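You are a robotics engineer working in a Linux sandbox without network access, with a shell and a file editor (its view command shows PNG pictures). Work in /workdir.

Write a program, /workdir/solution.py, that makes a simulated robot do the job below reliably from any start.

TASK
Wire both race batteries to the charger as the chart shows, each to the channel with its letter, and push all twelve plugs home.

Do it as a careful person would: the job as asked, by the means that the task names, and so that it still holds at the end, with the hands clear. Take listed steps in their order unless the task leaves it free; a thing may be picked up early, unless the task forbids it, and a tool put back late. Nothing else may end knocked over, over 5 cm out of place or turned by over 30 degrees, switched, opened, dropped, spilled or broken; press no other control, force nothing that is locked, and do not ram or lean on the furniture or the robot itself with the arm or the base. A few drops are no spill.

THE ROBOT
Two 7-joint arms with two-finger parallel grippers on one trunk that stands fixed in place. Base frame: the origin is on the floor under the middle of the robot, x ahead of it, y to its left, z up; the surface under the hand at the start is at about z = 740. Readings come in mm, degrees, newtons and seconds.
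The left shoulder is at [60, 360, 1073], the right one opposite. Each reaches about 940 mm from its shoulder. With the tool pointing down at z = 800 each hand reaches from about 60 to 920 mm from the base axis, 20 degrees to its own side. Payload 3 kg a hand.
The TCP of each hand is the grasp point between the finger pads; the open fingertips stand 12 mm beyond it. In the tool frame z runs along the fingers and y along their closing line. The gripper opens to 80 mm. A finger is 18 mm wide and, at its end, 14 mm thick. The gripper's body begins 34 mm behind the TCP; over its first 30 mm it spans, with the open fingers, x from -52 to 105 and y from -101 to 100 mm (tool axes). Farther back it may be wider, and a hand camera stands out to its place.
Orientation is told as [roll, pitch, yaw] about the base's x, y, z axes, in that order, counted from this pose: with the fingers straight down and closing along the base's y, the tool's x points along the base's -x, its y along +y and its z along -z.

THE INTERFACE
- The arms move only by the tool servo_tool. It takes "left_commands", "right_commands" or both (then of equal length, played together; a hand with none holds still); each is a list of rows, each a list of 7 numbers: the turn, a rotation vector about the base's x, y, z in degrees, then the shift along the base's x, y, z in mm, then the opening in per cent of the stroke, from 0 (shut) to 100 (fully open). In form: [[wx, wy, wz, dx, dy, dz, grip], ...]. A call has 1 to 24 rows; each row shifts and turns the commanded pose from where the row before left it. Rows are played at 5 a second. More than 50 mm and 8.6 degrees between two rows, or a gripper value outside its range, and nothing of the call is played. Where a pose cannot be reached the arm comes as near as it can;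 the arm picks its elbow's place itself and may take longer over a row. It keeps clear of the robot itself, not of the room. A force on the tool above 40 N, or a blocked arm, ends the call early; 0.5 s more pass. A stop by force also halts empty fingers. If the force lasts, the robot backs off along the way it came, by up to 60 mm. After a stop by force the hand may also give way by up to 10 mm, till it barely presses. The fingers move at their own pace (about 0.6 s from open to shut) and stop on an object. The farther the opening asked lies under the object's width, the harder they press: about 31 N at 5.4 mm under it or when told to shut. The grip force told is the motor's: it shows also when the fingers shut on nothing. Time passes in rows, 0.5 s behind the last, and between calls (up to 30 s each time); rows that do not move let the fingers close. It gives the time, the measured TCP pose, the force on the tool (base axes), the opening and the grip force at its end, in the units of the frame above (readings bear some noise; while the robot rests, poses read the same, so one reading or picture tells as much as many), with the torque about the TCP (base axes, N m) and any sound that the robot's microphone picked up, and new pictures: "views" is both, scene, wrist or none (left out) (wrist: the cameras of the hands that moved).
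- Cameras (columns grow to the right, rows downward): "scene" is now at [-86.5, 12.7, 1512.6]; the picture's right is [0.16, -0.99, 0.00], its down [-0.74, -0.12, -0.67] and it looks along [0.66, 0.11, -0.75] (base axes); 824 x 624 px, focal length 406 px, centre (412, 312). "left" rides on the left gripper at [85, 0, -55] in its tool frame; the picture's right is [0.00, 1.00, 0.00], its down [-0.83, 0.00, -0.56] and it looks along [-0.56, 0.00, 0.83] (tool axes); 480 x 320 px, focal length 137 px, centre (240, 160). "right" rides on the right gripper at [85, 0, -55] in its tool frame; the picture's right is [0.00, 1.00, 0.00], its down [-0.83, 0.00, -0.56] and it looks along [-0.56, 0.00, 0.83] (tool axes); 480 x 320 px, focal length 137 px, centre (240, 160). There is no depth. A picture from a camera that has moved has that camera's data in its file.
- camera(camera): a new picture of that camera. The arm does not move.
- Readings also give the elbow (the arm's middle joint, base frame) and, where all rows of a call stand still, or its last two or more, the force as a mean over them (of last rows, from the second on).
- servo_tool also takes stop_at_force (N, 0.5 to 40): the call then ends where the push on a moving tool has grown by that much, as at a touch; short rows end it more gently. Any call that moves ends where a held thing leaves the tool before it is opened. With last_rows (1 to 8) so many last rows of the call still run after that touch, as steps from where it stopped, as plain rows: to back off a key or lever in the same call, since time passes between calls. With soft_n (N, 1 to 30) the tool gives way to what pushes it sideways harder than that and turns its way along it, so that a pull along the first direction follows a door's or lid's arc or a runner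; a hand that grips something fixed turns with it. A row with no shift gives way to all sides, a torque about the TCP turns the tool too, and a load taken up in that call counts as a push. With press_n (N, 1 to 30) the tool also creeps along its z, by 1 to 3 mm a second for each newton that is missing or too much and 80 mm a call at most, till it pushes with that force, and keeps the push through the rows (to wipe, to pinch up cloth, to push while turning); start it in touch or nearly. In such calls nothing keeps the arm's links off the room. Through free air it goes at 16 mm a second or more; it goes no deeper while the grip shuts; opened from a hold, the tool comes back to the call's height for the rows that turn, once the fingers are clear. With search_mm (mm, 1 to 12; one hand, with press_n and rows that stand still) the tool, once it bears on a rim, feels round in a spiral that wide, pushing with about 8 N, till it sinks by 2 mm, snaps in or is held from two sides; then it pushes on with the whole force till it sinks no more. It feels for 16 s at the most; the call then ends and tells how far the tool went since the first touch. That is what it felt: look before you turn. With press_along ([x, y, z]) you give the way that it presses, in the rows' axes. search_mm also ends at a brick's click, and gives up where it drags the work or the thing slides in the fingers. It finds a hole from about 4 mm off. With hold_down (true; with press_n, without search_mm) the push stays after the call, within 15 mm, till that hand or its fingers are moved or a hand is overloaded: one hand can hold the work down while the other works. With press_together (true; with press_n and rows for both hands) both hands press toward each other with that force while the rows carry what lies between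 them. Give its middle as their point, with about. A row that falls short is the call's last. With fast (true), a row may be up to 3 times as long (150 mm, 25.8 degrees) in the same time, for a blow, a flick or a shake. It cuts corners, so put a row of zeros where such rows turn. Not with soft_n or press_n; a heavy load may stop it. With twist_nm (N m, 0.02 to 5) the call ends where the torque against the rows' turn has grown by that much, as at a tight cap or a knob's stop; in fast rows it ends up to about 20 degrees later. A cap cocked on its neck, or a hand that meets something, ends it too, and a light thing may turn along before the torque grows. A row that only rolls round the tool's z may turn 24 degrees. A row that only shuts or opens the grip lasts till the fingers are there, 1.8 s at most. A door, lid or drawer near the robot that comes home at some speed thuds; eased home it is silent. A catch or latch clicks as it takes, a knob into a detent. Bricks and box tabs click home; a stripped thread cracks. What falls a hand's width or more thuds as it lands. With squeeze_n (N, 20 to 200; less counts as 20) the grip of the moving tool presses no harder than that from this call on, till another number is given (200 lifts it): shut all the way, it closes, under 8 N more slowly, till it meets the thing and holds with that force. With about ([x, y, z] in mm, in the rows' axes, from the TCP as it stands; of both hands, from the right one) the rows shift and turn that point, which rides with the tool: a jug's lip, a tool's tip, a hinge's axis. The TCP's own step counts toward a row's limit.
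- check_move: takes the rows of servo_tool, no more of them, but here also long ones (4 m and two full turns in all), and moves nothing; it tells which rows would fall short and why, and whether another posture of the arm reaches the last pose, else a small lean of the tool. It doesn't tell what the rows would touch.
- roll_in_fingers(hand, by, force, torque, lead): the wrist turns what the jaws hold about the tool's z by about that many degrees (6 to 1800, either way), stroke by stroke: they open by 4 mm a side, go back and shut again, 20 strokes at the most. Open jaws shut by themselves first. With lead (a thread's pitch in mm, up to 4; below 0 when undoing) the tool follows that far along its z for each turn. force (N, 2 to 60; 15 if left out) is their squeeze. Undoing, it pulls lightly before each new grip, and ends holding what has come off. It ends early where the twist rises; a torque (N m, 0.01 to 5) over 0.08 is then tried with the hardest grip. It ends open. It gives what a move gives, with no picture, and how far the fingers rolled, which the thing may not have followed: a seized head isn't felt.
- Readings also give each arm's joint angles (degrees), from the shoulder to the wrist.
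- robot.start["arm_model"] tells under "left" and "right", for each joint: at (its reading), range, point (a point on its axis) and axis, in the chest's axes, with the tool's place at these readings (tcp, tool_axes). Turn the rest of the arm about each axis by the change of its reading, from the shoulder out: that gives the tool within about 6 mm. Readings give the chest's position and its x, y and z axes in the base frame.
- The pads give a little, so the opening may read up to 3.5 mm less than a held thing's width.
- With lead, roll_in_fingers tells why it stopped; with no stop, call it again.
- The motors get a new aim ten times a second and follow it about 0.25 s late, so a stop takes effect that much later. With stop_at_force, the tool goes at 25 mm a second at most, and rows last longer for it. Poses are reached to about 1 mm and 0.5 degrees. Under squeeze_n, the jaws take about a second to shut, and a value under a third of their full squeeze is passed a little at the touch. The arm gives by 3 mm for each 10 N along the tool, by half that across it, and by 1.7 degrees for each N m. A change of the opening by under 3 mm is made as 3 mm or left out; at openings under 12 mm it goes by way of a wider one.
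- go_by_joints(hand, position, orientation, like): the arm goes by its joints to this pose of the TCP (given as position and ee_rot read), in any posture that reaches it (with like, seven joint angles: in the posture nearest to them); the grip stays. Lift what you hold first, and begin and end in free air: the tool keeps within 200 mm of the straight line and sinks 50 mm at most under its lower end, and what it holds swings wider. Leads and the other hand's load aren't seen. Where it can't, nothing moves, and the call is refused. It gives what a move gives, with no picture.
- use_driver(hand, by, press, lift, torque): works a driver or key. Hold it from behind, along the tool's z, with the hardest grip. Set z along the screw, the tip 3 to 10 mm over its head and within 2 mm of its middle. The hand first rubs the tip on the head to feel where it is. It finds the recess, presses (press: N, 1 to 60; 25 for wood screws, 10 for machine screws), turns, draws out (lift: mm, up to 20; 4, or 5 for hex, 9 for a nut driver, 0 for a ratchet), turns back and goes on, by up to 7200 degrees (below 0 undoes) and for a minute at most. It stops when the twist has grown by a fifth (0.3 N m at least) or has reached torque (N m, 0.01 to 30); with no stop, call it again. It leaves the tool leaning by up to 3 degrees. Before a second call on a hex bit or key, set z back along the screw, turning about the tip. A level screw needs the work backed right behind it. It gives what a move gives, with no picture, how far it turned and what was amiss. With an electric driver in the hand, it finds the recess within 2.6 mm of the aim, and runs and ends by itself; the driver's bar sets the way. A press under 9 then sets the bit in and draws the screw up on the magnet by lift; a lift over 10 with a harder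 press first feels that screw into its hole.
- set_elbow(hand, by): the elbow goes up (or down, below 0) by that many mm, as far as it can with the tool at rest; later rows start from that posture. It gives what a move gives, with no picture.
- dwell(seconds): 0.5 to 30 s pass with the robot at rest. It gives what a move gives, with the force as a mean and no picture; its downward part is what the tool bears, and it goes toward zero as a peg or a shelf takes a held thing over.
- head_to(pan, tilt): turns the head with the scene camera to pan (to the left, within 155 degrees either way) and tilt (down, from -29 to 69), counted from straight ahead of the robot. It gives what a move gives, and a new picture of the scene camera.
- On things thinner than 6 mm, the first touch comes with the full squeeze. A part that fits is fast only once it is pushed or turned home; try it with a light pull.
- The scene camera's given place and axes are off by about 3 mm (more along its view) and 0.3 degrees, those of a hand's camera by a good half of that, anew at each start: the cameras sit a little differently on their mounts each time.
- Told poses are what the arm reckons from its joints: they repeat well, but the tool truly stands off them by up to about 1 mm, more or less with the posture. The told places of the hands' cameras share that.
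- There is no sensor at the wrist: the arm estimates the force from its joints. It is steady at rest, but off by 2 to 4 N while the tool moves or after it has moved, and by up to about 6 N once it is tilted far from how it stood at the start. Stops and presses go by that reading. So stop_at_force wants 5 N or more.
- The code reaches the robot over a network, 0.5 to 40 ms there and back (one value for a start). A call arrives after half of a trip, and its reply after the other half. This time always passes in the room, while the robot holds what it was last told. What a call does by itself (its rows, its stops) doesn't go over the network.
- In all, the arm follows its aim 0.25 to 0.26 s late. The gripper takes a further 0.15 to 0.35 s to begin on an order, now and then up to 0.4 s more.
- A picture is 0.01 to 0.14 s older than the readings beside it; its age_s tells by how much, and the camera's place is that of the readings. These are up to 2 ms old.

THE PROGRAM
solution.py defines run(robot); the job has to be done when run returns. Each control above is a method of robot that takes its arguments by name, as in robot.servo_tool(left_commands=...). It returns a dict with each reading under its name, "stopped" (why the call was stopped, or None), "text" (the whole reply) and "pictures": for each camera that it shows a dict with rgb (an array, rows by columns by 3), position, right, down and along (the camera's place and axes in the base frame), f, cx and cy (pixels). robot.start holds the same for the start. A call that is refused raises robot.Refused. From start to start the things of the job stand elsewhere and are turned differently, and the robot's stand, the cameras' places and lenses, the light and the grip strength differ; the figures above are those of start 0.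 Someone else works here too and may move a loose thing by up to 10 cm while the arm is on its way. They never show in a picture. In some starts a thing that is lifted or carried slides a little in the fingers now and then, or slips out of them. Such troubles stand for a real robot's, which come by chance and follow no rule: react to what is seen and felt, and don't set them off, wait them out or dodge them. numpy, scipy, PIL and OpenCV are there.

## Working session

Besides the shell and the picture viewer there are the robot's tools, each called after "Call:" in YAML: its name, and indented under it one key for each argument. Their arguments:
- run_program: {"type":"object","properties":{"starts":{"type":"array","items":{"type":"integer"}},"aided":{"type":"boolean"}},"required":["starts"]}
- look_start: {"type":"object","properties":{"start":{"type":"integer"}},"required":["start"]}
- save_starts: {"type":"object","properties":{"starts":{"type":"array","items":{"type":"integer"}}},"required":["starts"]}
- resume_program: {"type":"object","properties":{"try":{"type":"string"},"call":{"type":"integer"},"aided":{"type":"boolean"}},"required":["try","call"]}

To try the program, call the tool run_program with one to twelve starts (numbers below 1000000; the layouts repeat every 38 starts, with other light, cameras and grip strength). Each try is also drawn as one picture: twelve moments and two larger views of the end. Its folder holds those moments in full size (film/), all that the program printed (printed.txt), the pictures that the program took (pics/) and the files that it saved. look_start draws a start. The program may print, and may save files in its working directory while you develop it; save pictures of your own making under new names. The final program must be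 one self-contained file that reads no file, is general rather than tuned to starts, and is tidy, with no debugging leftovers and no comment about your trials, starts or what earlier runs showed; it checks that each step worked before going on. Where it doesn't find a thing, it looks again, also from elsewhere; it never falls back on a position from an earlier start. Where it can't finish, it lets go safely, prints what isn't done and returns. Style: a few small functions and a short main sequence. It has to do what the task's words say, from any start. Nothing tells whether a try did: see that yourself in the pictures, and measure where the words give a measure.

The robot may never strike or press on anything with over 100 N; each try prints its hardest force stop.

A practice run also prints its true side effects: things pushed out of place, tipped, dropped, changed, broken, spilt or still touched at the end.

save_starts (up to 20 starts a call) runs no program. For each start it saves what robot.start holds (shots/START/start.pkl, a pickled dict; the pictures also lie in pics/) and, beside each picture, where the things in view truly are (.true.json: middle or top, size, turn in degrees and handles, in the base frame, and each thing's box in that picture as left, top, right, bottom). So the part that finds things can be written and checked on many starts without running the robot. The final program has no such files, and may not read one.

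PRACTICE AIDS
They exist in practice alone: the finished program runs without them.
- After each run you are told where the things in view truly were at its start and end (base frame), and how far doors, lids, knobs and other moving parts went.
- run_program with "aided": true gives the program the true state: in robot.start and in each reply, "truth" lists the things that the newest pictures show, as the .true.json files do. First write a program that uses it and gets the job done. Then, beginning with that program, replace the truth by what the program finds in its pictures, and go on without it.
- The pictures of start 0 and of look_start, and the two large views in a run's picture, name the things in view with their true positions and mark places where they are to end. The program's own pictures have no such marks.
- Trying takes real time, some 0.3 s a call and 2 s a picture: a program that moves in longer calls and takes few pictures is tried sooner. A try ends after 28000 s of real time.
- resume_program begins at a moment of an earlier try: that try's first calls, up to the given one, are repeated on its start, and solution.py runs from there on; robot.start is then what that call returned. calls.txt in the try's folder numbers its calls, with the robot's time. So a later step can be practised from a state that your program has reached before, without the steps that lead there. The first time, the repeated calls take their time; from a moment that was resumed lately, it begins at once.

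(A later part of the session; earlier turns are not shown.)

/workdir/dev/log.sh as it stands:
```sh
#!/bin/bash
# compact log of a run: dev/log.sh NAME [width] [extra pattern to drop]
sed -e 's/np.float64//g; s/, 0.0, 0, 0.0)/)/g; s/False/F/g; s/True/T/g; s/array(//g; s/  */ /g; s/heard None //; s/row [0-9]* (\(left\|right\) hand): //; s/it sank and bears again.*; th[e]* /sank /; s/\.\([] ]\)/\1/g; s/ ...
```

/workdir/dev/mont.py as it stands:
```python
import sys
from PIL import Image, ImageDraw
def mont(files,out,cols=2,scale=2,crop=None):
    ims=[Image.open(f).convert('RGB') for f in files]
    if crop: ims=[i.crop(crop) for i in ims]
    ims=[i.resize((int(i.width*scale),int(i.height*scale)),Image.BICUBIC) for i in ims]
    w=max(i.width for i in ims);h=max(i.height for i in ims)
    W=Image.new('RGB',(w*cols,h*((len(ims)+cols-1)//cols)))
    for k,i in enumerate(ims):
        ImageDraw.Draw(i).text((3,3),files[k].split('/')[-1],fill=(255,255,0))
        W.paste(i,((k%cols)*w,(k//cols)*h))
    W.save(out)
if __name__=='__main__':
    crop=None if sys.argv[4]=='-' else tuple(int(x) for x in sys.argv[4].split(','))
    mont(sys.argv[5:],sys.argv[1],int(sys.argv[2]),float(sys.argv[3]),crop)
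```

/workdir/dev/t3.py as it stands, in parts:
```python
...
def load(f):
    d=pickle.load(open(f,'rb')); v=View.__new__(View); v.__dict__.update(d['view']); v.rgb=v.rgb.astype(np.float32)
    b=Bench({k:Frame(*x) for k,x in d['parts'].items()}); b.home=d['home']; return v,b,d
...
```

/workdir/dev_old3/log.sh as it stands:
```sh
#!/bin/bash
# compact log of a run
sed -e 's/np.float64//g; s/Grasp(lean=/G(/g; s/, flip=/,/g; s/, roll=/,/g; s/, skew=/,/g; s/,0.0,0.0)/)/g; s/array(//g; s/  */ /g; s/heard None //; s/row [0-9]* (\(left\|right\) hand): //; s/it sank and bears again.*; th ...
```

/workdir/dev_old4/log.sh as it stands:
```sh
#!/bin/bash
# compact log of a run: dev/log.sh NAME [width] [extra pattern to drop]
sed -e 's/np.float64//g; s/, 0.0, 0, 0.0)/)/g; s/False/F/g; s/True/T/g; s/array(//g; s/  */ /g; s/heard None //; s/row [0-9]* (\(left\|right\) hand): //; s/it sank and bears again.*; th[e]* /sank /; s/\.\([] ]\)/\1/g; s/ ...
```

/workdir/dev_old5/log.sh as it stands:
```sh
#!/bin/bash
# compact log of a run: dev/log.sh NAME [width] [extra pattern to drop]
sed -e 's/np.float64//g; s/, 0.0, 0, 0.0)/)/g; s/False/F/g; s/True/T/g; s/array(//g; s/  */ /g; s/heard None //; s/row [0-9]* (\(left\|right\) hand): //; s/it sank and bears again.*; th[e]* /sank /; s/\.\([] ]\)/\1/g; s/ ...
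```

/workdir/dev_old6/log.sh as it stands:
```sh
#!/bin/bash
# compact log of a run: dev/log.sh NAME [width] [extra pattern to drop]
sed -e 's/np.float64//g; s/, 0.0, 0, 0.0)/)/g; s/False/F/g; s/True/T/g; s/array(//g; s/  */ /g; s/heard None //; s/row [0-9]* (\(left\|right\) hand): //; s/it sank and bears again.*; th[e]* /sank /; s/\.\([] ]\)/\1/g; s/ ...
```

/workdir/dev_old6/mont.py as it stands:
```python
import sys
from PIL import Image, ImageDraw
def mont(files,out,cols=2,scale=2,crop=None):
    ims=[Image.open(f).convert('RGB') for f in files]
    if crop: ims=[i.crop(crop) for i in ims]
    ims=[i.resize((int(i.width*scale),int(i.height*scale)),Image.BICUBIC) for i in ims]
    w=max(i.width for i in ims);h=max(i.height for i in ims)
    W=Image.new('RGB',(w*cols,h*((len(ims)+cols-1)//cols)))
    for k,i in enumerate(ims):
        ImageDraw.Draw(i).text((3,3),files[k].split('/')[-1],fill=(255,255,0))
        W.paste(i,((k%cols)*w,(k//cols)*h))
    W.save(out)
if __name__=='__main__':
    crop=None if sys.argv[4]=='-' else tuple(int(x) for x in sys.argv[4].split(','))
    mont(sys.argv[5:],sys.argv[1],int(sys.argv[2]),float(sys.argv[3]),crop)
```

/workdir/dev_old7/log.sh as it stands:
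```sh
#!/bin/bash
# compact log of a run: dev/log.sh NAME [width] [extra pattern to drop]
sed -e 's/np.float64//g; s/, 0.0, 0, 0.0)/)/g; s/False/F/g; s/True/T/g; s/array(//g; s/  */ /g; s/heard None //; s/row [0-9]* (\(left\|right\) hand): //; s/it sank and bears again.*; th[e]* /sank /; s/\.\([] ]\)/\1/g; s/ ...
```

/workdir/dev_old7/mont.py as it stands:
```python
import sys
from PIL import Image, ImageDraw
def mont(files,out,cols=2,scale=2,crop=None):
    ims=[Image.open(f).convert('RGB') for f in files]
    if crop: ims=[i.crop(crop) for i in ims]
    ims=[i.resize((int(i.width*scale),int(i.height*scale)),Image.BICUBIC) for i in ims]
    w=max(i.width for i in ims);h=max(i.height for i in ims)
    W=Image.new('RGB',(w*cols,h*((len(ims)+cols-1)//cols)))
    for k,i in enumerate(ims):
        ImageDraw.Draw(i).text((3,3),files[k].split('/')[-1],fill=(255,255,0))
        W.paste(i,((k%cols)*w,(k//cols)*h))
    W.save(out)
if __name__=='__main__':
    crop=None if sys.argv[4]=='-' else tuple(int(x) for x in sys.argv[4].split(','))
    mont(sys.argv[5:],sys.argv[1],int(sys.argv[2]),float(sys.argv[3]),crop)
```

```bash
cd /workdir; cat dev/steps.py; python3 dev/steps.py 039_start37 '(charger,A,white)' 60 | cut -c1-600
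```

```text
import sys,re
run,pat,n=sys.argv[1],sys.argv[2],int(sys.argv[3])
on=False;k=0;out=[]
for l in open(f'/workdir/runs/{run}/printed.txt'):
    if l.startswith('plan'): on=pat in l.replace("'",'').replace(' ','')
    if not on: continue
    l=re.sub(r'\s+',' ',l.strip()).replace('[ ','[').replace(' ]',']').replace('. ',' ').replace('.]',']')
    if l.startswith('step'): out.append(l[5:])
    elif l.startswith(('peck','regrip','pushed','held')):
        print(' '.join(out),'=>',l); out=[]; k+=1
        if k>=n: break
 => held: truth-want [2 1 -6] tilt 116 yaw -92.0
[-12 -0.6 0.6] [-0.4 0.3 -0.8] [6.1 6.8 10.6] [-10.5 -0.4 0] [-0.5 0.4 -1.2] [6.6 6.2 11.2] [-8.6 -0.1 0.4] [-0.9 0.3 -1.4] [1.2 2.1 18.3] [-6.2 -0.4 0.6] [-1.3 -0.1 -2.5] [0 2.1 18.4] [-5.6 -0.5 -0.7] [-5.3 1.2 -4.2] [1.3 3 16.8] [-4.9 -0.4 -2.5] [-4.1 -2.1 -5.7] [-3 -1.2 24.4] [-4.6 -0.5 -2.4] [-17.2 2.4 0.3] [-2.5 -1.7 24.4] [-4.3 -0.6 -2.6] [-20.8 3.2 -0.3] [0.6 1.7 18.1] [-4.1 -0.7 -2.6] [-23.5 4.3 0.3] [-0.3 1 18.2] => peck 250.5 (0, 0) touch 2.4 easy 3.6 depth 3.9 force 24
[-9 -0.2 -2.6] [-1.4 0.5 -2.1] [4.2 5.7 11] [-7 -0.1 -3.1] [-1.1 0 -2] [-2.9 0.8 19.5] [-4.9 -0.1 -2.9] [-3.4 -0.8 -2.4] [-2.4 0 21.3] [-4.3 -0.5 -2.8] [-5.9 -1.5 -4.5] [3 5.3 11.4] [-4 -0.6 -2.6] [-13.5 0.4 -1.3] [0.5 2 17] [-3.9 -0.7 -2.6] [-19.2 2.2 1] [-0.6 0.5 19.4] [-3.8 -0.7 -2.6] [-24.7 3.9 4] [-3.4 -2.5 24] => peck 257.7 (2.2, 0) touch 3.7 easy 4.0 depth 4.2 force 25
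[-9.1 -0.3 1.9] [-1.2 0.4 -1.7] [-2.3 0.3 19.3] [-6.7 -0.3 1.9] [-1.3 -0.3 -1.8] [-3.5 -0.9 22.2] [-5.6 -0.7 1.8] [-6.3 -0.4 -0.2] [-2.3 0 20.4] [-4.8 -0.7 -0.4] [-5.2 -1.9 -2.8] [-2.3 -0.2 20.6] [-4.3 -0.7 -1.1] [-12 0.2 -3.2] [0.5 1.8 17.1] [-3.8 -0.7 -2.2] [-12.3 1.7 -4.8] [0.4 1.6 17.5] [-3.7 -0.7 -2.2] [-19.4 2.3 -1.9] [0 0.8 18.8] [-3.6 -0.7 -2.1] [-20.9 2.2 -4.3] [5.2 4.9 10.1] [-2.6 -0.8 -2.3] [-24.1 3.2 -0.9] [0.3 0.2 18.3] => peck 268.7 (-2.2, 0) touch 2.4 easy 4.2 depth 5.4 force 24
 => regrip 268.7 5.4 24
[-3.7 -0.8 -2.9] [-2.5 0.8 -2.1] [-1.6 -0.4 20] [-1.8 -0.8 -2.4] [-2.8 0.3 -2.3] [-4.8 -2.7 23.9] [1.1 -0.9 -2.9] [-2.9 -0.6 -2.2] [-1.9 0.2 19.9] [2.6 -0.7 -2.2] [-1.6 0.3 -2.4] [-0.9 0.3 19.3] [4.4 -0.7 -2.9] [-1.4 0.1 -1.1] [-4 -2.9 24.2] [4.9 -0.8 -2.5] [-9.1 2.8 0.2] [-3 -0.5 19.6] [4.9 -1.1 -2.6] [-17.1 5.4 2.1] [0.5 1 17] [6.4 -1.6 -2.5] [-25.7 8.6 2.6] [3.1 0.4 16.5] => pushed 279.3 False [6.4 -1.6 -2.5] 0.0
 => held: truth-want [-10 -11 -21] tilt 78 yaw -95.0
```

```bash
cd /workdir; python3 dev/mont.py v/m.png 3 0.62 - runs/039_start37/see010.jpg runs/039_start37/see011.jpg runs/039_start22/see012.jpg runs/039_start18/see046.jpg runs/039_start18/see047.jpg runs/039_start18/see048.jpg; dev/log.sh 039_start22 100 | grep -n -B1 -A1 "held" | head -24
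```

```text
4- gripped 68.6 11.2 [0 -0 0.2] 0
5: held: [-0 0 -2] tilt 95 yaw -90.0
6- peck 95.9 (0, 0) touch 7.7 easy 7.7 depth 11.0 force 24
--
19- gripped 180.9 11.2 [3.1 0 2.8] 8
20: held: [-1 -1 0] tilt 3 yaw 1.0
21- peck 205.6 (0, 0) touch 5.9 easy 8.5 depth 15.3 force 16
--
30- gripped 248.8 11.2 [0.8 0 0.3] 0
31: held: [-0 0 -2] tilt 92 yaw -90.0
32- peck 278.7 (0, 0) touch 1.7 easy 2.6 depth 8.6 force 8
--
44- gripped 361.8 11.2 [-0.3 0 -0 ] 0
45: held: [0 -0 -2] tilt 3 yaw 0.0
46- peck 382.2 (0, 0) touch 1.1 easy 3.5 depth 7.4 force 7
--
55- gripped 429.2 11.2 [0 0 0.4] 0
56: held: [1 -0 -0] tilt 90 yaw -90.0
57- peck 453.8 (0, 0) touch 8.7 easy 9.1 depth 13.3 force 7
--
66- gripped 502.8 11.5 [0 0 0.5] 0
67: held: [-0 -0 -2] tilt 4 yaw 5.0
68- peck 526.7 (0, 0) touch 6.5 easy 6.5 depth 13.3 force 17
--
```

View /workdir/v/m.png

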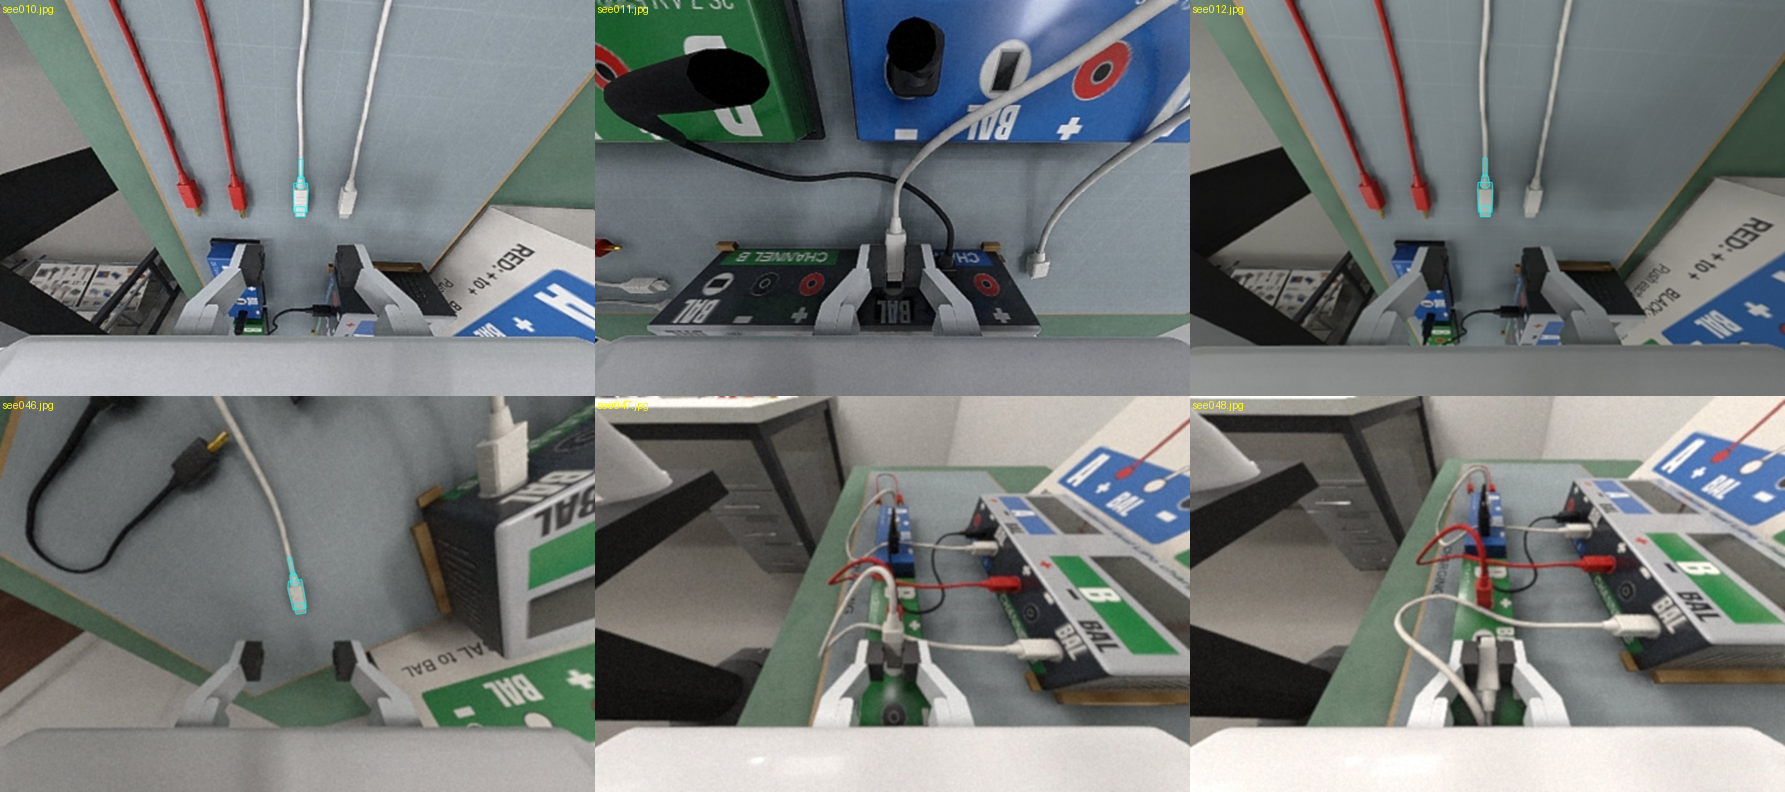

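```bash
cd /workdir; cat > dev/pecks.py <<'E'
import sys,glob,re
rows={}
for pat in sys.argv[1:]:
  for d in sorted(glob.glob('/workdir/runs/'+pat)):
    key=None;cur=[];held=''
    for l in open(d+'/printed.txt'):
        if l.startswith('plan'):
            k=re.findall(r"'(\w+)'",l); key=('c' if k[0]=='charger' else 'b')+('w' if k[2]=='white' else 'rk')
        elif 'held:' in l and not cur: held=re.sub(r'\s+',' ',l.split('want')[1].split('yaw')[0]).replace('. ',' ').replace('.]',']').replace('[ ','[').replace('-0','0')
        elif 'peck' in l: cur.append('/'.join(re.findall(r'(?:touch|easy|depth|force) (\S+)',l)))
        elif 'regrip' in l and cur: cur.append('R')
        elif 'pushed' in l:
            rows.setdefault(key,[]).append((d[-11:].replace('_start','.'),held,cur,'True' in l)); cur=[]
for k,v in rows.items():
    print('==',k,len(v),'first-peck clicks',sum(len(c)==1 and ok for _,_,c,ok in v))
    for d,h,c,ok in v:
        if len(c)>1 or not ok: print(d,h,' '.join(c[:3]+['..%d..'%len(c)]+c[-2:] if len(c)>5 else c),'+' if ok else '-')
E
python3 dev/pecks.py '038_*' '039_*'
```

```text
== crk 44 first-peck clicks 42
039.22  [0 0 -2] tilt 95  7.7/7.7/11.0/24 R +
039.35  [0 1 -1] tilt 90  2.2/2.5/3.8/9 7.1/8.2/10.7/7 +
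== brk 44 first-peck clicks 27
039.18  [1 0 -2] tilt 6  -1.8/-1.7/-1.6/25 2.7/5.5/6.1/25 R +
039.19  [1 1 -2] tilt 6  3.8/6.5/8.6/24 R +
039.19  [0 0 -1] tilt 2  0.2/0.1/0.4/25 0.3/0.3/0.6/27 0.4/0.5/0.6/24 ..9.. 0.5/0.5/0.8/24 0.3/0.4/0.7/25 -
039.22  [0 -2 1] tilt 8  0.5/0.6/0.7/24 4.5/5.0/7.8/31 R +
039.23  [0 -2 5] tilt 8  9.0/9.4/11.8/24 R +
039.23  [0 2 0] tilt 7  5.0/5.0/7.8/24 R +
039.24  [0 -2 0] tilt 8  4.6/5.5/7.6/24 R +
039.24  [0 0 -2] tilt 5  -1.8/-1.6/-1.1/23 -1.8/-1.6/-1.3/23 -1.6/-1.3/-1.1/25 ..9.. -1.3/-1.2/-0.9/24 -1.2/-1.0/-0.8/24 -
039.24  [0 0 -1] tilt 5  -1.9/-1.9/-1.2/26 3.2/5.7/6.1/24 R +
039.24  [0 -1 -4] tilt 2  -4.8/-4.8/-4.2/23 4.1/4.8/8.5/6 +
039.28  [0 0 0] tilt 5  7.7/7.7/10.5/27 R +
039.29  [0 0 0] tilt 5  4.3/6.8/8.5/24 R +
039.29  [0 0 1] tilt 1  0.3/0.3/0.3/23 9.0/9.4/14.3/7 +
039.33  [0 -1 -1] tilt 3  3.8/6.5/9.0/24 R +
039.35  [1 1 -5] tilt 5  0.5/3.2/4.5/23 -2.3/-2.2/-1.6/24 3.9/5.4/10.0/9 +
039.35  [0 0 1] tilt 5  3.8/7.2/8.5/26 R +
039.37  [1 -1 -1] tilt 6  1.6/7.1/8.4/23 R +
== cw 22 first-peck clicks 21
039.37  [2 1 -6] tilt 116  2.4/3.6/3.9/24 3.7/4.0/4.2/25 2.4/4.2/5.4/24 R -
== bw 21 first-peck clicks 14
039.18  [0 165 -15] tilt 0  4.4/4.5/5.4/25 R R R -
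039.19  [4 163 -17] tilt 1  -0.6/-0.6/-0.2/25 -0.4/-0.3/-0.1/24 1.3/4.0/7.8/9 +
039.24  [1 166 -15] tilt 1  -1.0/-0.8/-0.7/24 0.7/2.6/6.9/10 +
039.29  [-1 0 0] tilt 3  1.4/1.5/1.8/26 0.2/0.2/0.3/25 0.5/0.5/0.5/23 ..7.. 0.4/0.4/0.6/25 0.9/2.0/8.6/16 +
039.29  [4 165 -15] tilt 1  -0.8/-0.7/-0.6/26 -0.3/2.1/7.2/9 +
039.34  [0 3 -1] tilt 3  -0.6/-0.4/-0.3/27 0.4/0.4/0.4/24 -0.6/-0.6/-0.4/25 ..7.. -0.5/-0.4/-0.3/24 0.1/1.5/7.9/12 +
039.35  [101 128 -20] tilt 89  1.4/1.9/4.2/24 R +
```

```bash
cd /workdir; dev/log.sh 039_start18 190 'unreachable' | grep -n -B14 -A12 " pop " | cut -c1-200; ls runs/039_start18/film
```

```text
159-black plug of channel B: the hand has no room at the socket
160-follow 996.3 3 [0.1 -0.6 0 ] -0.2
161- see#66 1002.3 b 0.78 (-75 -217 5) h86 e(0 -0 1) | b 0.77 (-117 -216 5) h85 e(0 -1 1) | w 0.42 (87 -139 5) h50 e(71 -165 -26)
162-black plug of channel B: the hand has no room at the socket
163-follow 1011.1 3 [0.1 -0.3 0 ] -0.2
164- see#68 1017.0 b 0.76 (-117 -216 5) h85 e(0 -1 1) | b 0.77 (-75 -217 6) h85 e(0 -1 1) | w 0.44 (79 -133 6) h-169 e(63 -160 -26) | w 0.48 (86 -138 5) h51 e(69 -165 -26)
165-black plug of channel B: the hand has no room at the socket
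166-follow 1026.1 3 [-0.2 -0.7 0 ] -0.2
167- see#70 1032.2 b 0.76 (-117 -216 5) h84 e(0 -1 1) | b 0.74 (-75 -217 5) h86 e(0 -0 1) | w 0.50 (84 -142 5) h48 e(68 -169 -26)
168-black plug of channel B: the hand has no room at the socket
169-follow 1041.5 3 [0.1 -0.4 0 ] -0.2
170- see#72 1047.5 b 0.77 (-75 -217 5) h86 e(0 -0 1) | b 0.74 (-117 -216 5) h85 e(0 -1 1) | w 0.43 (83 -144 5) h48 e(66 -171 -26)
171-black plug of channel B: the hand has no room at the socket
172-follow 1060.4 2 [0.1 0 0 ] -0.2
173: ! right 1065.4 heard pop [519.1 -429.9 960 ] [0.9 -0.3 -1.9]
174-follow 1069.6 2 [7.3 1.9 0 ] 1.2
175- short [842.6 18.8 829.6 90 -45 0 ] [833.7 10 893.9] 1.5
176-red plug of channel A: the right hand was stopped on its way
177-follow 1078.7 2 [-0.1 0.1 0 ] 0.0
178- short [842.6 18.8 829.6 90 -45 0 ] [833.6 9.9 895.1] 1.4
179-red plug of channel A: the right hand was stopped on its way
180-follow 1083.4 2 [-0.4 0 0 ] 0.0
181- short [842.6 18.8 829.6 90 -45 0 ] [833.6 9.8 895.2] 1.4
182-red plug of channel A: the right hand was stopped on its way
183-follow 1087.9 2 [-0.3 -0 0 ] 0.0
184- short [842.6 18.8 829.6 90 -45 0 ] [833.4 11 895.1] 1.4
185-red plug of channel A: the right hand was stopped on its way
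00_0s.png
01_46s.png
02_95s.png
03_148s.png
04_232s.png
05_355s.png
06_487s.png
07_634s.png
08_781s.png
09_966s.png
10_1191s.png
11_1417s.png
```

View /workdir/runs/039_start18/film.png

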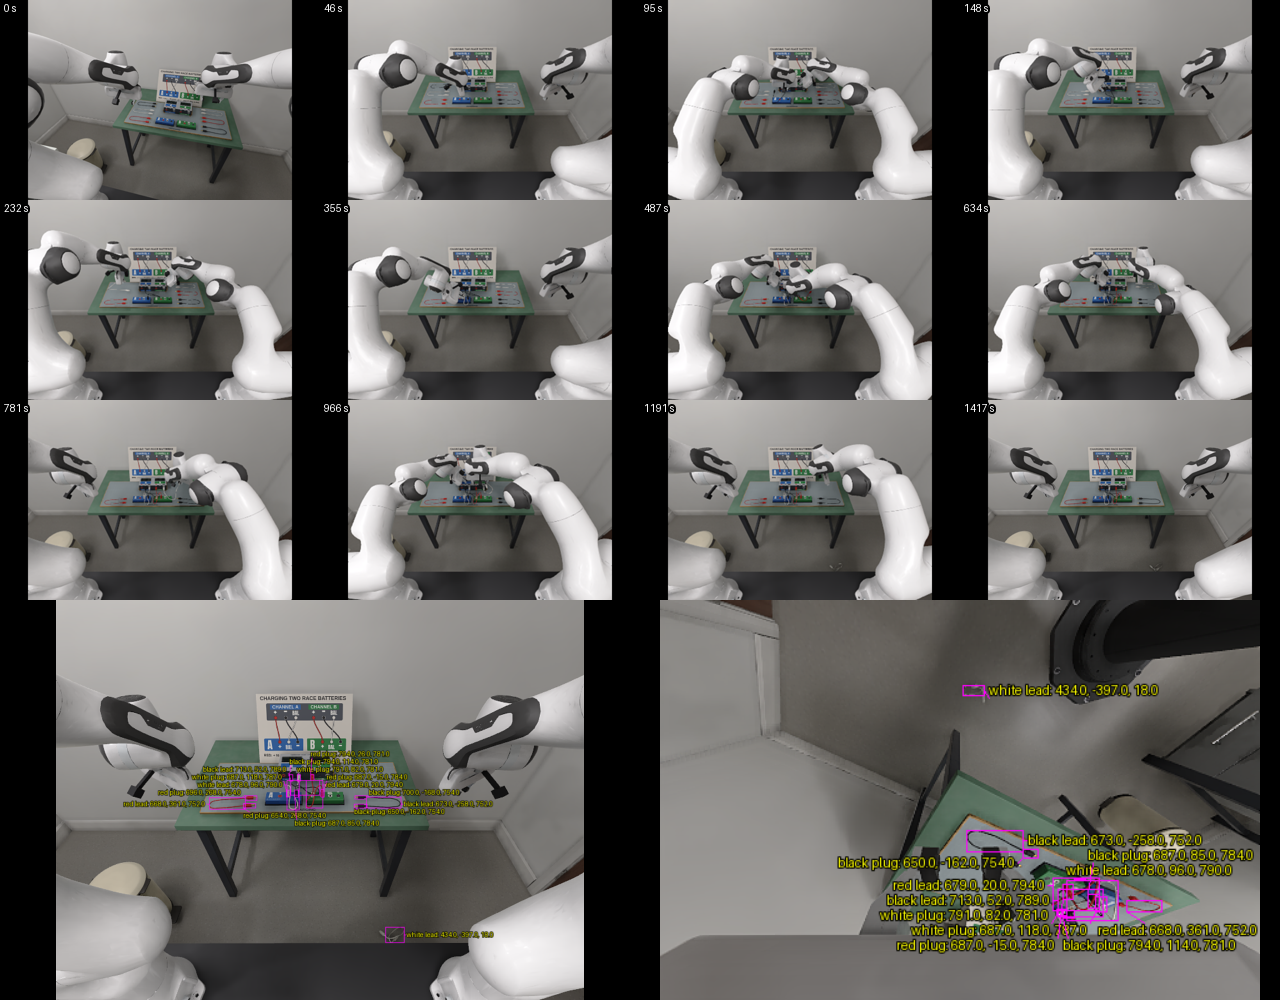

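```bash
cd /workdir; cat dev/seated.py; python3 - <<'E'
import pickle,glob,numpy as np
for f in sorted(glob.glob('/workdir/runs/039_start24/see*.pkl')):
    d=pickle.load(open(f,'rb'))
    if ('B','B','red') not in d['home']: continue
    at=d['parts']['B'][0]+[0,32,10]
    T=[t for t in d['truth'] if t['name']=='red plug' and np.linalg.norm(np.array(t['centre'])-at)<15]
    Bt=[t['centre'] for t in d['all'] if 'batter' in t['name']]
    print(f[-7:-4],[(t['centre'],t['tilt']) for t in T],Bt,end=' | ')
E
echo; dev/log.sh 039_start24 130 'peck' | sed -n '/Br\|B., .B., .red/,$p' | sed -n 6,60p
```

```text
exec(open('/workdir/dev/off.py').read())
import glob,pickle,sys,collections
S=collections.defaultdict(list)
for run in sorted(glob.glob('/workdir/runs/'+sys.argv[1])):
    seen=collections.defaultdict(list)
    for f in sorted(glob.glob(run+'/see*.pkl')):
        d=pickle.load(open(f,'rb')); b=Bench({k:Frame(*v) for k,v in d['parts'].items()},d['home'])
        for key in d['home']:
            if (key[1]=='A')!=(d['sign']==1): continue
            s=b.socket(*key); c=-12.5 if key[2]=='white' else -9.5
            T=[s.inward(t['centre'])-[c,0,0] for t in d['truth'] if key[2] in t['name']]
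            T=[t for t in T if np.linalg.norm(t)<12]
            if T: seen[key].append(-T[0][0])
    for key,v in seen.items(): S[key[0][0].replace('A','b').replace('B','b')+key[2][0]].append('%s%s:%.1f/%.1f'%(run.split('start')[1],key[1],np.mean(v[:3]),np.mean(v[-2:])))
for k in sorted(S): print(k,' '.join(S[k]))
043 [([683.0, -39.0, 785.0], 2)] [] | 044 [([683.0, -39.0, 785.0], 2)] [] | 045 [([683.0, -39.0, 785.0], 2)] [] | 046 [([683.0, -39.0, 785.0], 2)] [] | 047 [([683.0, -39.0, 785.0], 2)] [] | 048 [([683.0, -39.0, 785.0], 2)] [] | 049 [([686.0, -40.0, 786.0], 2)] [] | 050 [([686.0, -40.0, 786.0], 2)] [] | 051 [([686.0, -40.0, 786.0], 2)] [] | 052 [([686.0, -40.0, 786.0], 2)] [] | 053 [([686.0, -40.0, 786.0], 2)] [] | 054 [([686.0, -40.0, 786.0], 2)] [] | 055 [([686.0, -40.0, 786.0], 1)] [] | 056 [([686.0, -40.0, 786.0], 1)] [] | 057 [([686.0, -40.0, 786.0], 1)] [] | 058 [([686.0, -40.0, 786.0], 1)] [] | 059 [([687.0, -40.0, 786.0], 1)] [] | 060 [([687.0, -40.0, 786.0], 1)] [] | 061 [([687.0, -40.0, 786.0], 1)] [] | 062 [([687.0, -40.0, 786.0], 1)] [] | 063 [([687.0, -40.0, 786.0], 1)] [] | 064 [([687.0, -40.0, 786.0], 1)] [] | 065 [([687.0, -40.0, 786.0], 1)] [] | 066 [([687.0, -40.0, 786.0], 1)] [] | 067 [([687.0, -40.0, 787.0], 1)] [] | 068 [([687.0, -40.0, 787.0], 1)] [] | 069 [([687.0, -38.0, 787.0], 1)] [] | 070 [([689.0, -38.0, 787.0], 2)] [] | 
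 gripped 699.7 11.2 [0.3 0 0.4] 0
 held: [-0 0 -2] tilt 5 yaw -180.0
 pushed 822.2 F [-0.6 -4.4 18.1] 11.2
 held: [0 -1 -2] tilt 9 yaw 179.0
red plug of battery B: the plug did not click home
follow 846.2 5 [12.3 -5.2 0 ] 0.8
 see#40 850.8 r 1.11 (-87 -263 6) h-116 e(-1 -0 -3) | r 0.88 (29 -152 5) h47 e(-1 -2 -3) | b 0.94 (-116 -215 5) h87 e(-1 -1 0) | w
plan ('B', 'B', 'red') (30, F, 0.0, 0, 3) [-86 -68 25] -91 F
 see#41 857.4 r 0.84 (30 -153 8) h49 p11 e(-1 -2 0)
 gripped 866.3 11.9 [3.4 -0 3.1] 11
 held: [0 0 -1] tilt 5 yaw 171.0
 regrip 904.7 6.1 24
 pushed 920.1 T [1.8 1.4 4.4] 11.6
 bottom 9.6 9.6 27
 regrip 920.1 9.6 27
 bottom 9.2 9.8 25 F
follow 946.1 4 [0.3 0.1 0 ] 0.4
 see#44 954.7 r 0.81 (-118 -170 5) h-89 e(-12 6 -19) | b 0.99 (-74 -215 6) h88 e(-1 -2 0) | b 0.94 (-116 -214 6) h87 e(-2 -1 0) | 
 unreachable right hand would fall short: row 3 (row 3: the arm is stretched; short by 25.0 mm and 0.0 degrees; another pos
 unreachable right hand would fall short: row 5 (row 5: the arm is stretched; short by 22.0 mm and 0.0 degrees; another pos
 unreachable right hand would fall short: row 5 (row 5: the arm is stretched; short by 13.0 mm and 0.0 degrees; another pos
 unreachable right hand would fall short: row 3 (row 3: the arm is stretched; short by 25.0 mm and 0.0 degrees; no clear po
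 unreachable right hand would fall short: row 2, 3 (row 2: the arm is stretched; short by 22.0 mm and 1.0 degrees; no clear
plan ('charger', 'B', 'white') (15, F, 0, 0, 0) [60 -200 6] 85 T
 see#45 961.2 w 0.83 (81 -216 5) h86 p-1 e(60 -246 -27)
 see#46 983.8 r 0.80 (-117 -170 6) h-90 e(-12 5 -19) | b 1.00 (-73 -215 5) h88 e(-1 -2 0) | b 0.95 (-116 -214 5) h87 e(-1 -1 0) | 
plan ('charger', 'B', 'white') (0, F) [31 -92 32] -1 F
 see#47 989.2 w 0.82 (59 -213 5) h87 p-1 e(37 -242 -27)
 gripped 994.6 11.2 [0.2 0 0.2] 0
 held: [18 121 -0] tilt 90 yaw -91.0
 pushed 1022.6 T [-0.5 0.6 0.1] 11.2
 bottom 7.4 8.6 25
 regrip 1025.5 8.6 25
 bottom 5.9 9.8 25 F
follow 1051.1 2 [3.6 -1.4 0 ] 0.7
 see#50 1055.8 r 0.94 (-123 -168 6) h-93 e(-14 5 -20) | b 0.93 (-117 -213 6) h86 e(-1 -2 0) | b 0.96 (-75 -213 5) h87 e(-2 -2 0) |
plan ('B', 'B', 'white') (0, F, 8, 0, 0) [80 -230 6] -22 T
 see#51 1066.2 w 0.92 (57 -196 6) h-10 p-1 e(39 -225 -27)
 see#52 1087.3 r 0.95 (-123 -168 6) h-94 e(-13 5 -20) | b 0.95 (-118 -213 5) h86 e(-1 -1 0) | b 0.82 (-75 -214 5) h87 e(-1 -2 0) |
plan ('B', 'B', 'white') (25, F, 0.0, 20, 0.0) [-86 -100 25] -90 F
 see#53 1094.9 w 0.80 (62 -221 5) h-19 e(44 -251 -27)
 gripped 1103.4 11.2 [0 -0 0.1] 0
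 held: [1 166 -15] tilt 1 yaw -2.0
 pushed 1138.5 T [0.8 1.5 1.1] 11.2
 bottom 6.9 7.3 24
 regrip 1141.5 7.3 24
 bottom 5.8 6.5 24 F
follow 1166.5 2 [0.4 -0.2 0 ] 0.0
 see#56 1174.8 r 0.94 (-124 -168 6) h-96 e(-14 6 -22) | b 0.94 (-118 -213 5) h86 e(-1 -2 0) | b 0.97 (-75 -214 5) h87 e(-0 -2 0)
plan ('charger', 'B', 'black') (0, F) [31 -60 32] 0 F
 see#57 1179.8 b 0.96 (-117 -214 6) h86 e(-1 -2 1)
 gripped 1185.8 11.2 [0.2 0 0.4] 0
 held: [1 0 0] tilt 90 yaw -90.0
 pushed 1210.0 T [-2 0.6 -0.1] 11.2
 bottom 12.0 13.6 23
```

```bash
cd /workdir; cp -r dev dev_old8; cat > solution.py <<'E'
import numpy as np
def run(robot):
    def go(rows, **k):
        r = robot.servo_tool(left_commands=rows, **k)
        print(r['left_position'], repr(r['stopped']), [k for k in r if k not in robot.start]); print('   ', [l for l in r['text'].split('\n') if not l.startswith(('left_', 'right_', 'chest', 'head', 'clock'))])
        return r
    go([[0,0,0,40,0,0,100]]*8)
    for _ in range(3): go([[0,0,0,6,0,0,100]])
    for _ in range(8): go([[0,0,0,1.5,0,0,100]])
    go([[0,0,0,-5,0,0,100]])
    go([[0,0,0,20,0,0,100]]*3)
    go([[0,0,0,-10,0,0,100]])
E
```

```text
(no output)
```

Call:
run_program:
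  starts: [0]
  aided: true

```text
start 0: the program ran to its end; ended at 15 s after 15 calls; force stops 0; side effects: none; picture: runs/040_start0/film.png
truly, at the start (base frame, mm): red lead middle [614.0, 372.0, 752.0]; red plug middle [591.0, 278.0, 754.0], turned 179.0 degrees; red plug middle [633.0, 277.0, 754.0], turned 179.0 degrees; white lead middle [712.0, 370.0, 752.0]; white plug middle [689.0, 279.0, 754.0], turned 179.0 degrees; white plug middle [731.0, 279.0, 754.0], turned 179.0 degrees; black lead middle [809.0, 368.0, 752.0]; black plug middle [787.0, 274.0, 754.0], turned 179.0 degrees; black plug middle [829.0, 274.0, 754.0], turned 179.0 degrees; black lead middle [602.0, -245.0, 752.0]; black plug middle [583.0, -151.0, 754.0], turned -1.0 degrees; black plug middle [625.0, -151.0, 754.0], turned -1.0 degrees; red lead middle [700.0, -247.0, 752.0]; red plug middle [681.0, -153.0, 754.0], turned -1.0 degrees; red plug middle [723.0, -153.0, 754.0], turned -1.0 degrees; white lead middle [798.0, -248.0, 752.0]
truly, at the end (base frame, mm): red lead middle [614.0, 372.0, 752.0]; red plug middle [591.0, 278.0, 754.0], turned 179.0 degrees; red plug middle [633.0, 277.0, 754.0], turned 179.0 degrees; white lead middle [712.0, 370.0, 752.0]; white plug middle [689.0, 279.0, 754.0], turned 179.0 degrees; white plug middle [731.0, 279.0, 754.0], turned 179.0 degrees; black lead middle [809.0, 368.0, 752.0]; black plug middle [787.0, 274.0, 754.0], turned 179.0 degrees; black plug middle [829.0, 274.0, 754.0], turned 179.0 degrees; black lead middle [602.0, -245.0, 752.0]; black plug middle [583.0, -151.0, 754.0], turned -1.0 degrees; black plug middle [625.0, -151.0, 754.0], turned -1.0 degrees; red lead middle [700.0, -247.0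, 752.0]; red plug middle [681.0, -153.0, 754.0], turned -1.0 degrees; red plug middle [723.0, -153.0, 754.0], turned -1.0 degrees; white lead middle [798.0, -248.0, 752.0]
5.0 mm and 0.0 degrees)', "left joints allow a turn about the tool's z of: [210.0, -120.0]"]
[852.1, 341.7, 1019.5] None ["left joints allow a turn about the tool's z of"]
    ["left joints allow a turn about the tool's z of: [210.0, -120.0]"]
[851.9, 341.7, 1019.4] None ["left joints allow a turn about the tool's z of"]
    ["left joints allow a turn about the tool's z of: [210.0, -120.0]"]
[852.4, 341.8, 1019.3] None ["left joints allow a turn about the tool's z of"]
    ["left joints allow a turn about the tool's z of: [0.0, 0.0]"]
[852.4, 341.8, 1019.3] None ['left hand out of reach, approached as far as the arm can', "left joints allow a turn about the tool's z of"]
    ['left hand out of reach, approached as far as the arm can: row 1 (row 1: the arm is stretched; short by 4.0 mm and 0.0 degrees)', "left joints allow a turn about the tool's z of: [210.0, -120.0]"]
[852.5, 341.9, 1019.3] None ["left joints allow a turn about the tool's z of"]
    ["left joints allow a turn about the tool's z of: [0.0, 0.0]"]
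[852.4, 341.9, 1019.3] None ['left hand out of reach, approached as far as the arm can', "left joints allow a turn about the tool's z of"]
    ['left hand out of reach, approached as far as the arm can: row 1 (row 1: the arm is stretched; short by 4.0 mm and 0.0 degrees)', "left joints allow a turn about the tool's z of: [210.0, -120.0]"]
[852.4, 341.9, 1019.3] None ["left joints allow a turn about the tool's z of"]
    ["left joints allow a turn about the tool's z of: [0.0, 0.0]"]
[852.4, 341.8, 1019.3] None ['left hand out of reach, approached as far as the arm can', "left joints allow a turn about the tool's z of"]
    ['left hand out of reach, approached as far as the arm can: row 1 (row 1: the arm is stretched; short by 3.0 mm and 0.0 degrees)', "left joints allow a turn about the tool's z of: [210.0, -120.0]"]
[847.3, 341.2, 1019.2] None ["left joints allow a turn about the tool's z of"]
    ["left joints allow a turn about the tool's z of: [220.0, -120.0]"]
[853.1, 341.4, 1018.6] None ['left hand out of reach, approached as far as the arm can', "left joints allow a turn about the tool's z of"]
    ['left hand out of reach, approached as far as the arm can: row 1 (row 1: the arm is stretched; short by 15.0 mm and 0.0 degrees)', "left joints allow a turn about the tool's z of: [210.0, -120.0]"]
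[842.6, 341.9, 1018.9] None ["left joints allow a turn about the tool's z of"]
    ["left joints allow a turn about the tool's z of: [220.0, -120.0]"]
```

```bash
cd /workdir; dev/log.sh 039_start24 110 'peck\|see\|held\|grip\|unreach' | sed -n '/charger., .A., .red/,/846/p'; echo; dev/log.sh 039_start19 110 'peck\|see\|held\|unreach\|regrip' | tail -32; for d in runs/039_*; do echo -n "${d: -2}: "; grep follow $d/printed.txt | awk '{printf "%s ", $3}' | cut -c1-100; done
```

```text
plan ('charger', 'A', 'red') (0, F) [30 93 32] -1 F
 pushed 440.0 T [-0.7 0.1 -0.4] 11.2
 bottom 13.3 15.0 24
 bottom 12.7 14.3 26 F
follow 469.5 4 [1.3 0.3 0 ] -0.1
plan ('A', 'A', 'red') (20, F) [-86 96 25] 88 F
 pushed 509.1 T [0.8 0.3 2.3] 11.2
 bottom 11.7 11.8 25
 bottom 10.5 11.0 25 F
follow 535.5 4 [0.3 0.4 0 ] 0.0
follow 545.7 5 [6.8 -0.9 0 ] -0.6
plan ('charger', 'B', 'red') (0, F) [31 -28 32] -1 F
 pushed 595.4 T [-2.2 0.6 -0.2] 11.2
 bottom 11.8 13.6 23
 bottom 11.3 13.6 19 F
 ! right 630.2 heard pop [746.8 -6.1 789 ] [0.5 1.2 0.2]
 short [773.3 4.8 787.6 -1.1 0.1 -0.2] [747.6 -6 788.6] 0.5
follow 644.1 3 [0.1 -1.2 0 ] -0.0
red plug of channel B has come out again
plan ('B', 'B', 'red') (15, F, 0, 0, 0) [60 -250 6] -41 T
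plan ('B', 'B', 'red') (30, F, 0.0, 5, 3) [-86 -68 25] -91 F
 pushed 822.2 F [-0.6 -4.4 18.1] 11.2
red plug of battery B: the plug did not click home
follow 846.2 5 [12.3 -5.2 0 ] 0.8

 bottom 13.0 14.0 27 F
follow 1368.7 0 [0 -0 0] 0.0
follow 1378.1 2 [5 -0.2 0 ] 0.5
plan ('charger', 'A', 'red') (0, F) [31 92 32] -1 F
 gripped 1400.7 11.2 [-0.6 0 0 ] 0
 pushed 1424.0 T [-0.5 -0.3 0.1] 11.2
 bottom 13.5 18.0 23
 bottom 12.5 20.1 23 F
follow 1459.0 0 [0 0 0] 0.0
plan ('A', 'A', 'red') (15, F) [-86 96 25] 89 F
 gripped 1481.8 12.0 [2.2 0 4.8] 15
red plug of battery A: the left hand was stopped on its way
follow 1490.8 0 [0 0 0] 0.0
plan ('A', 'A', 'red') (15, F) [-86 96 25] 89 F
 gripped 1514.4 12.0 [2.8 0 4.8] 15
red plug of battery A: the left hand was stopped on its way
follow 1523.5 0 [0 0 0] 0.0
plan ('A', 'A', 'red') (15, F, 0.0, 10, 0.0) [-86 96 25] 89 F
 gripped 1547.1 11.3 [2.9 0 4.3] 15
 pushed 1659.6 F [-0.4 3.5 17.7] 11.3
red plug of battery A: the plug did not click home
follow 1680.8 1 [10.8 0.4 0 ] -0.2
plan ('A', 'A', 'red') (15, F) [-86 96 25] 89 F
red plug of battery A: the fingers do not hold the plug squarely (gap 13.2 mm)
follow 1715.8 1 [0 -0.2 0 ] 0.0
plan ('A', 'A', 'red') (15, F) [-86 96 25] 89 F
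red plug of battery A: the fingers do not hold the plug squarely (gap 13.6 mm)
follow 1750.6 1 [0 -0.2 0 ] 0.0
plan ('A', 'A', 'red') (0, F, 0, 0, 0) [-40 210 6] 41 T
plan ('A', 'A', 'red') (0, F, -8, 0, 0) [-20 190 6] 22 T
follow 1823.1 1 [-0.1 -0 0 ] 0.0
not home: red plug of battery A
18: 10 9 8 5 5 5 5 5 5 5 7 6 5 3 2 2 2 2 2 2 3 3 3 3 3 3 3 2 2 2 2 2 2 2 2 2 2 3 3 3 3 3 3 4 4 4 4 4 4 4
19: 10 9 8 4 4 4 4 4 4 4 7 6 5 3 3 2 2 1 0 2 0 0 0 1 1 1 1 
20: 10 9 8 5 4 5 2 4 3 2 1 1 0 
22: 10 9 8 5 4 5 5 4 3 2 1 1 0 
23: 10 9 8 5 2 5 5 4 3 2 1 1 0 
24: 10 9 8 5 4 4 5 3 5 4 2 2 2 1 1 0 
28: 10 9 8 5 4 5 5 4 3 2 1 1 0 
29: 2 9 3 6 5 6 6 5 4 3 2 2 1 1 1 1 1 1 1 1 1 
33: 10 9 8 6 5 6 6 5 4 3 2 2 1 1 1 1 1 1 1 1 1 
34: 10 9 8 5 5 5 5 5 5 5 7 6 5 3 1 2 1 0 2 0 0 
35: 10 9 8 7 4 3 4 1 2 4 4 4 4 4 4 4 4 3 2 
37: 4 9 8 0 0 0 0 0 0 0 0 0 0 0 0 2 2 2 2 2 2 1 1 1 1 1 1 1 2 2 2 2 2 2 2 1 0 0 0 0 0 0 0 0 0 0 0 0 0 0 
```

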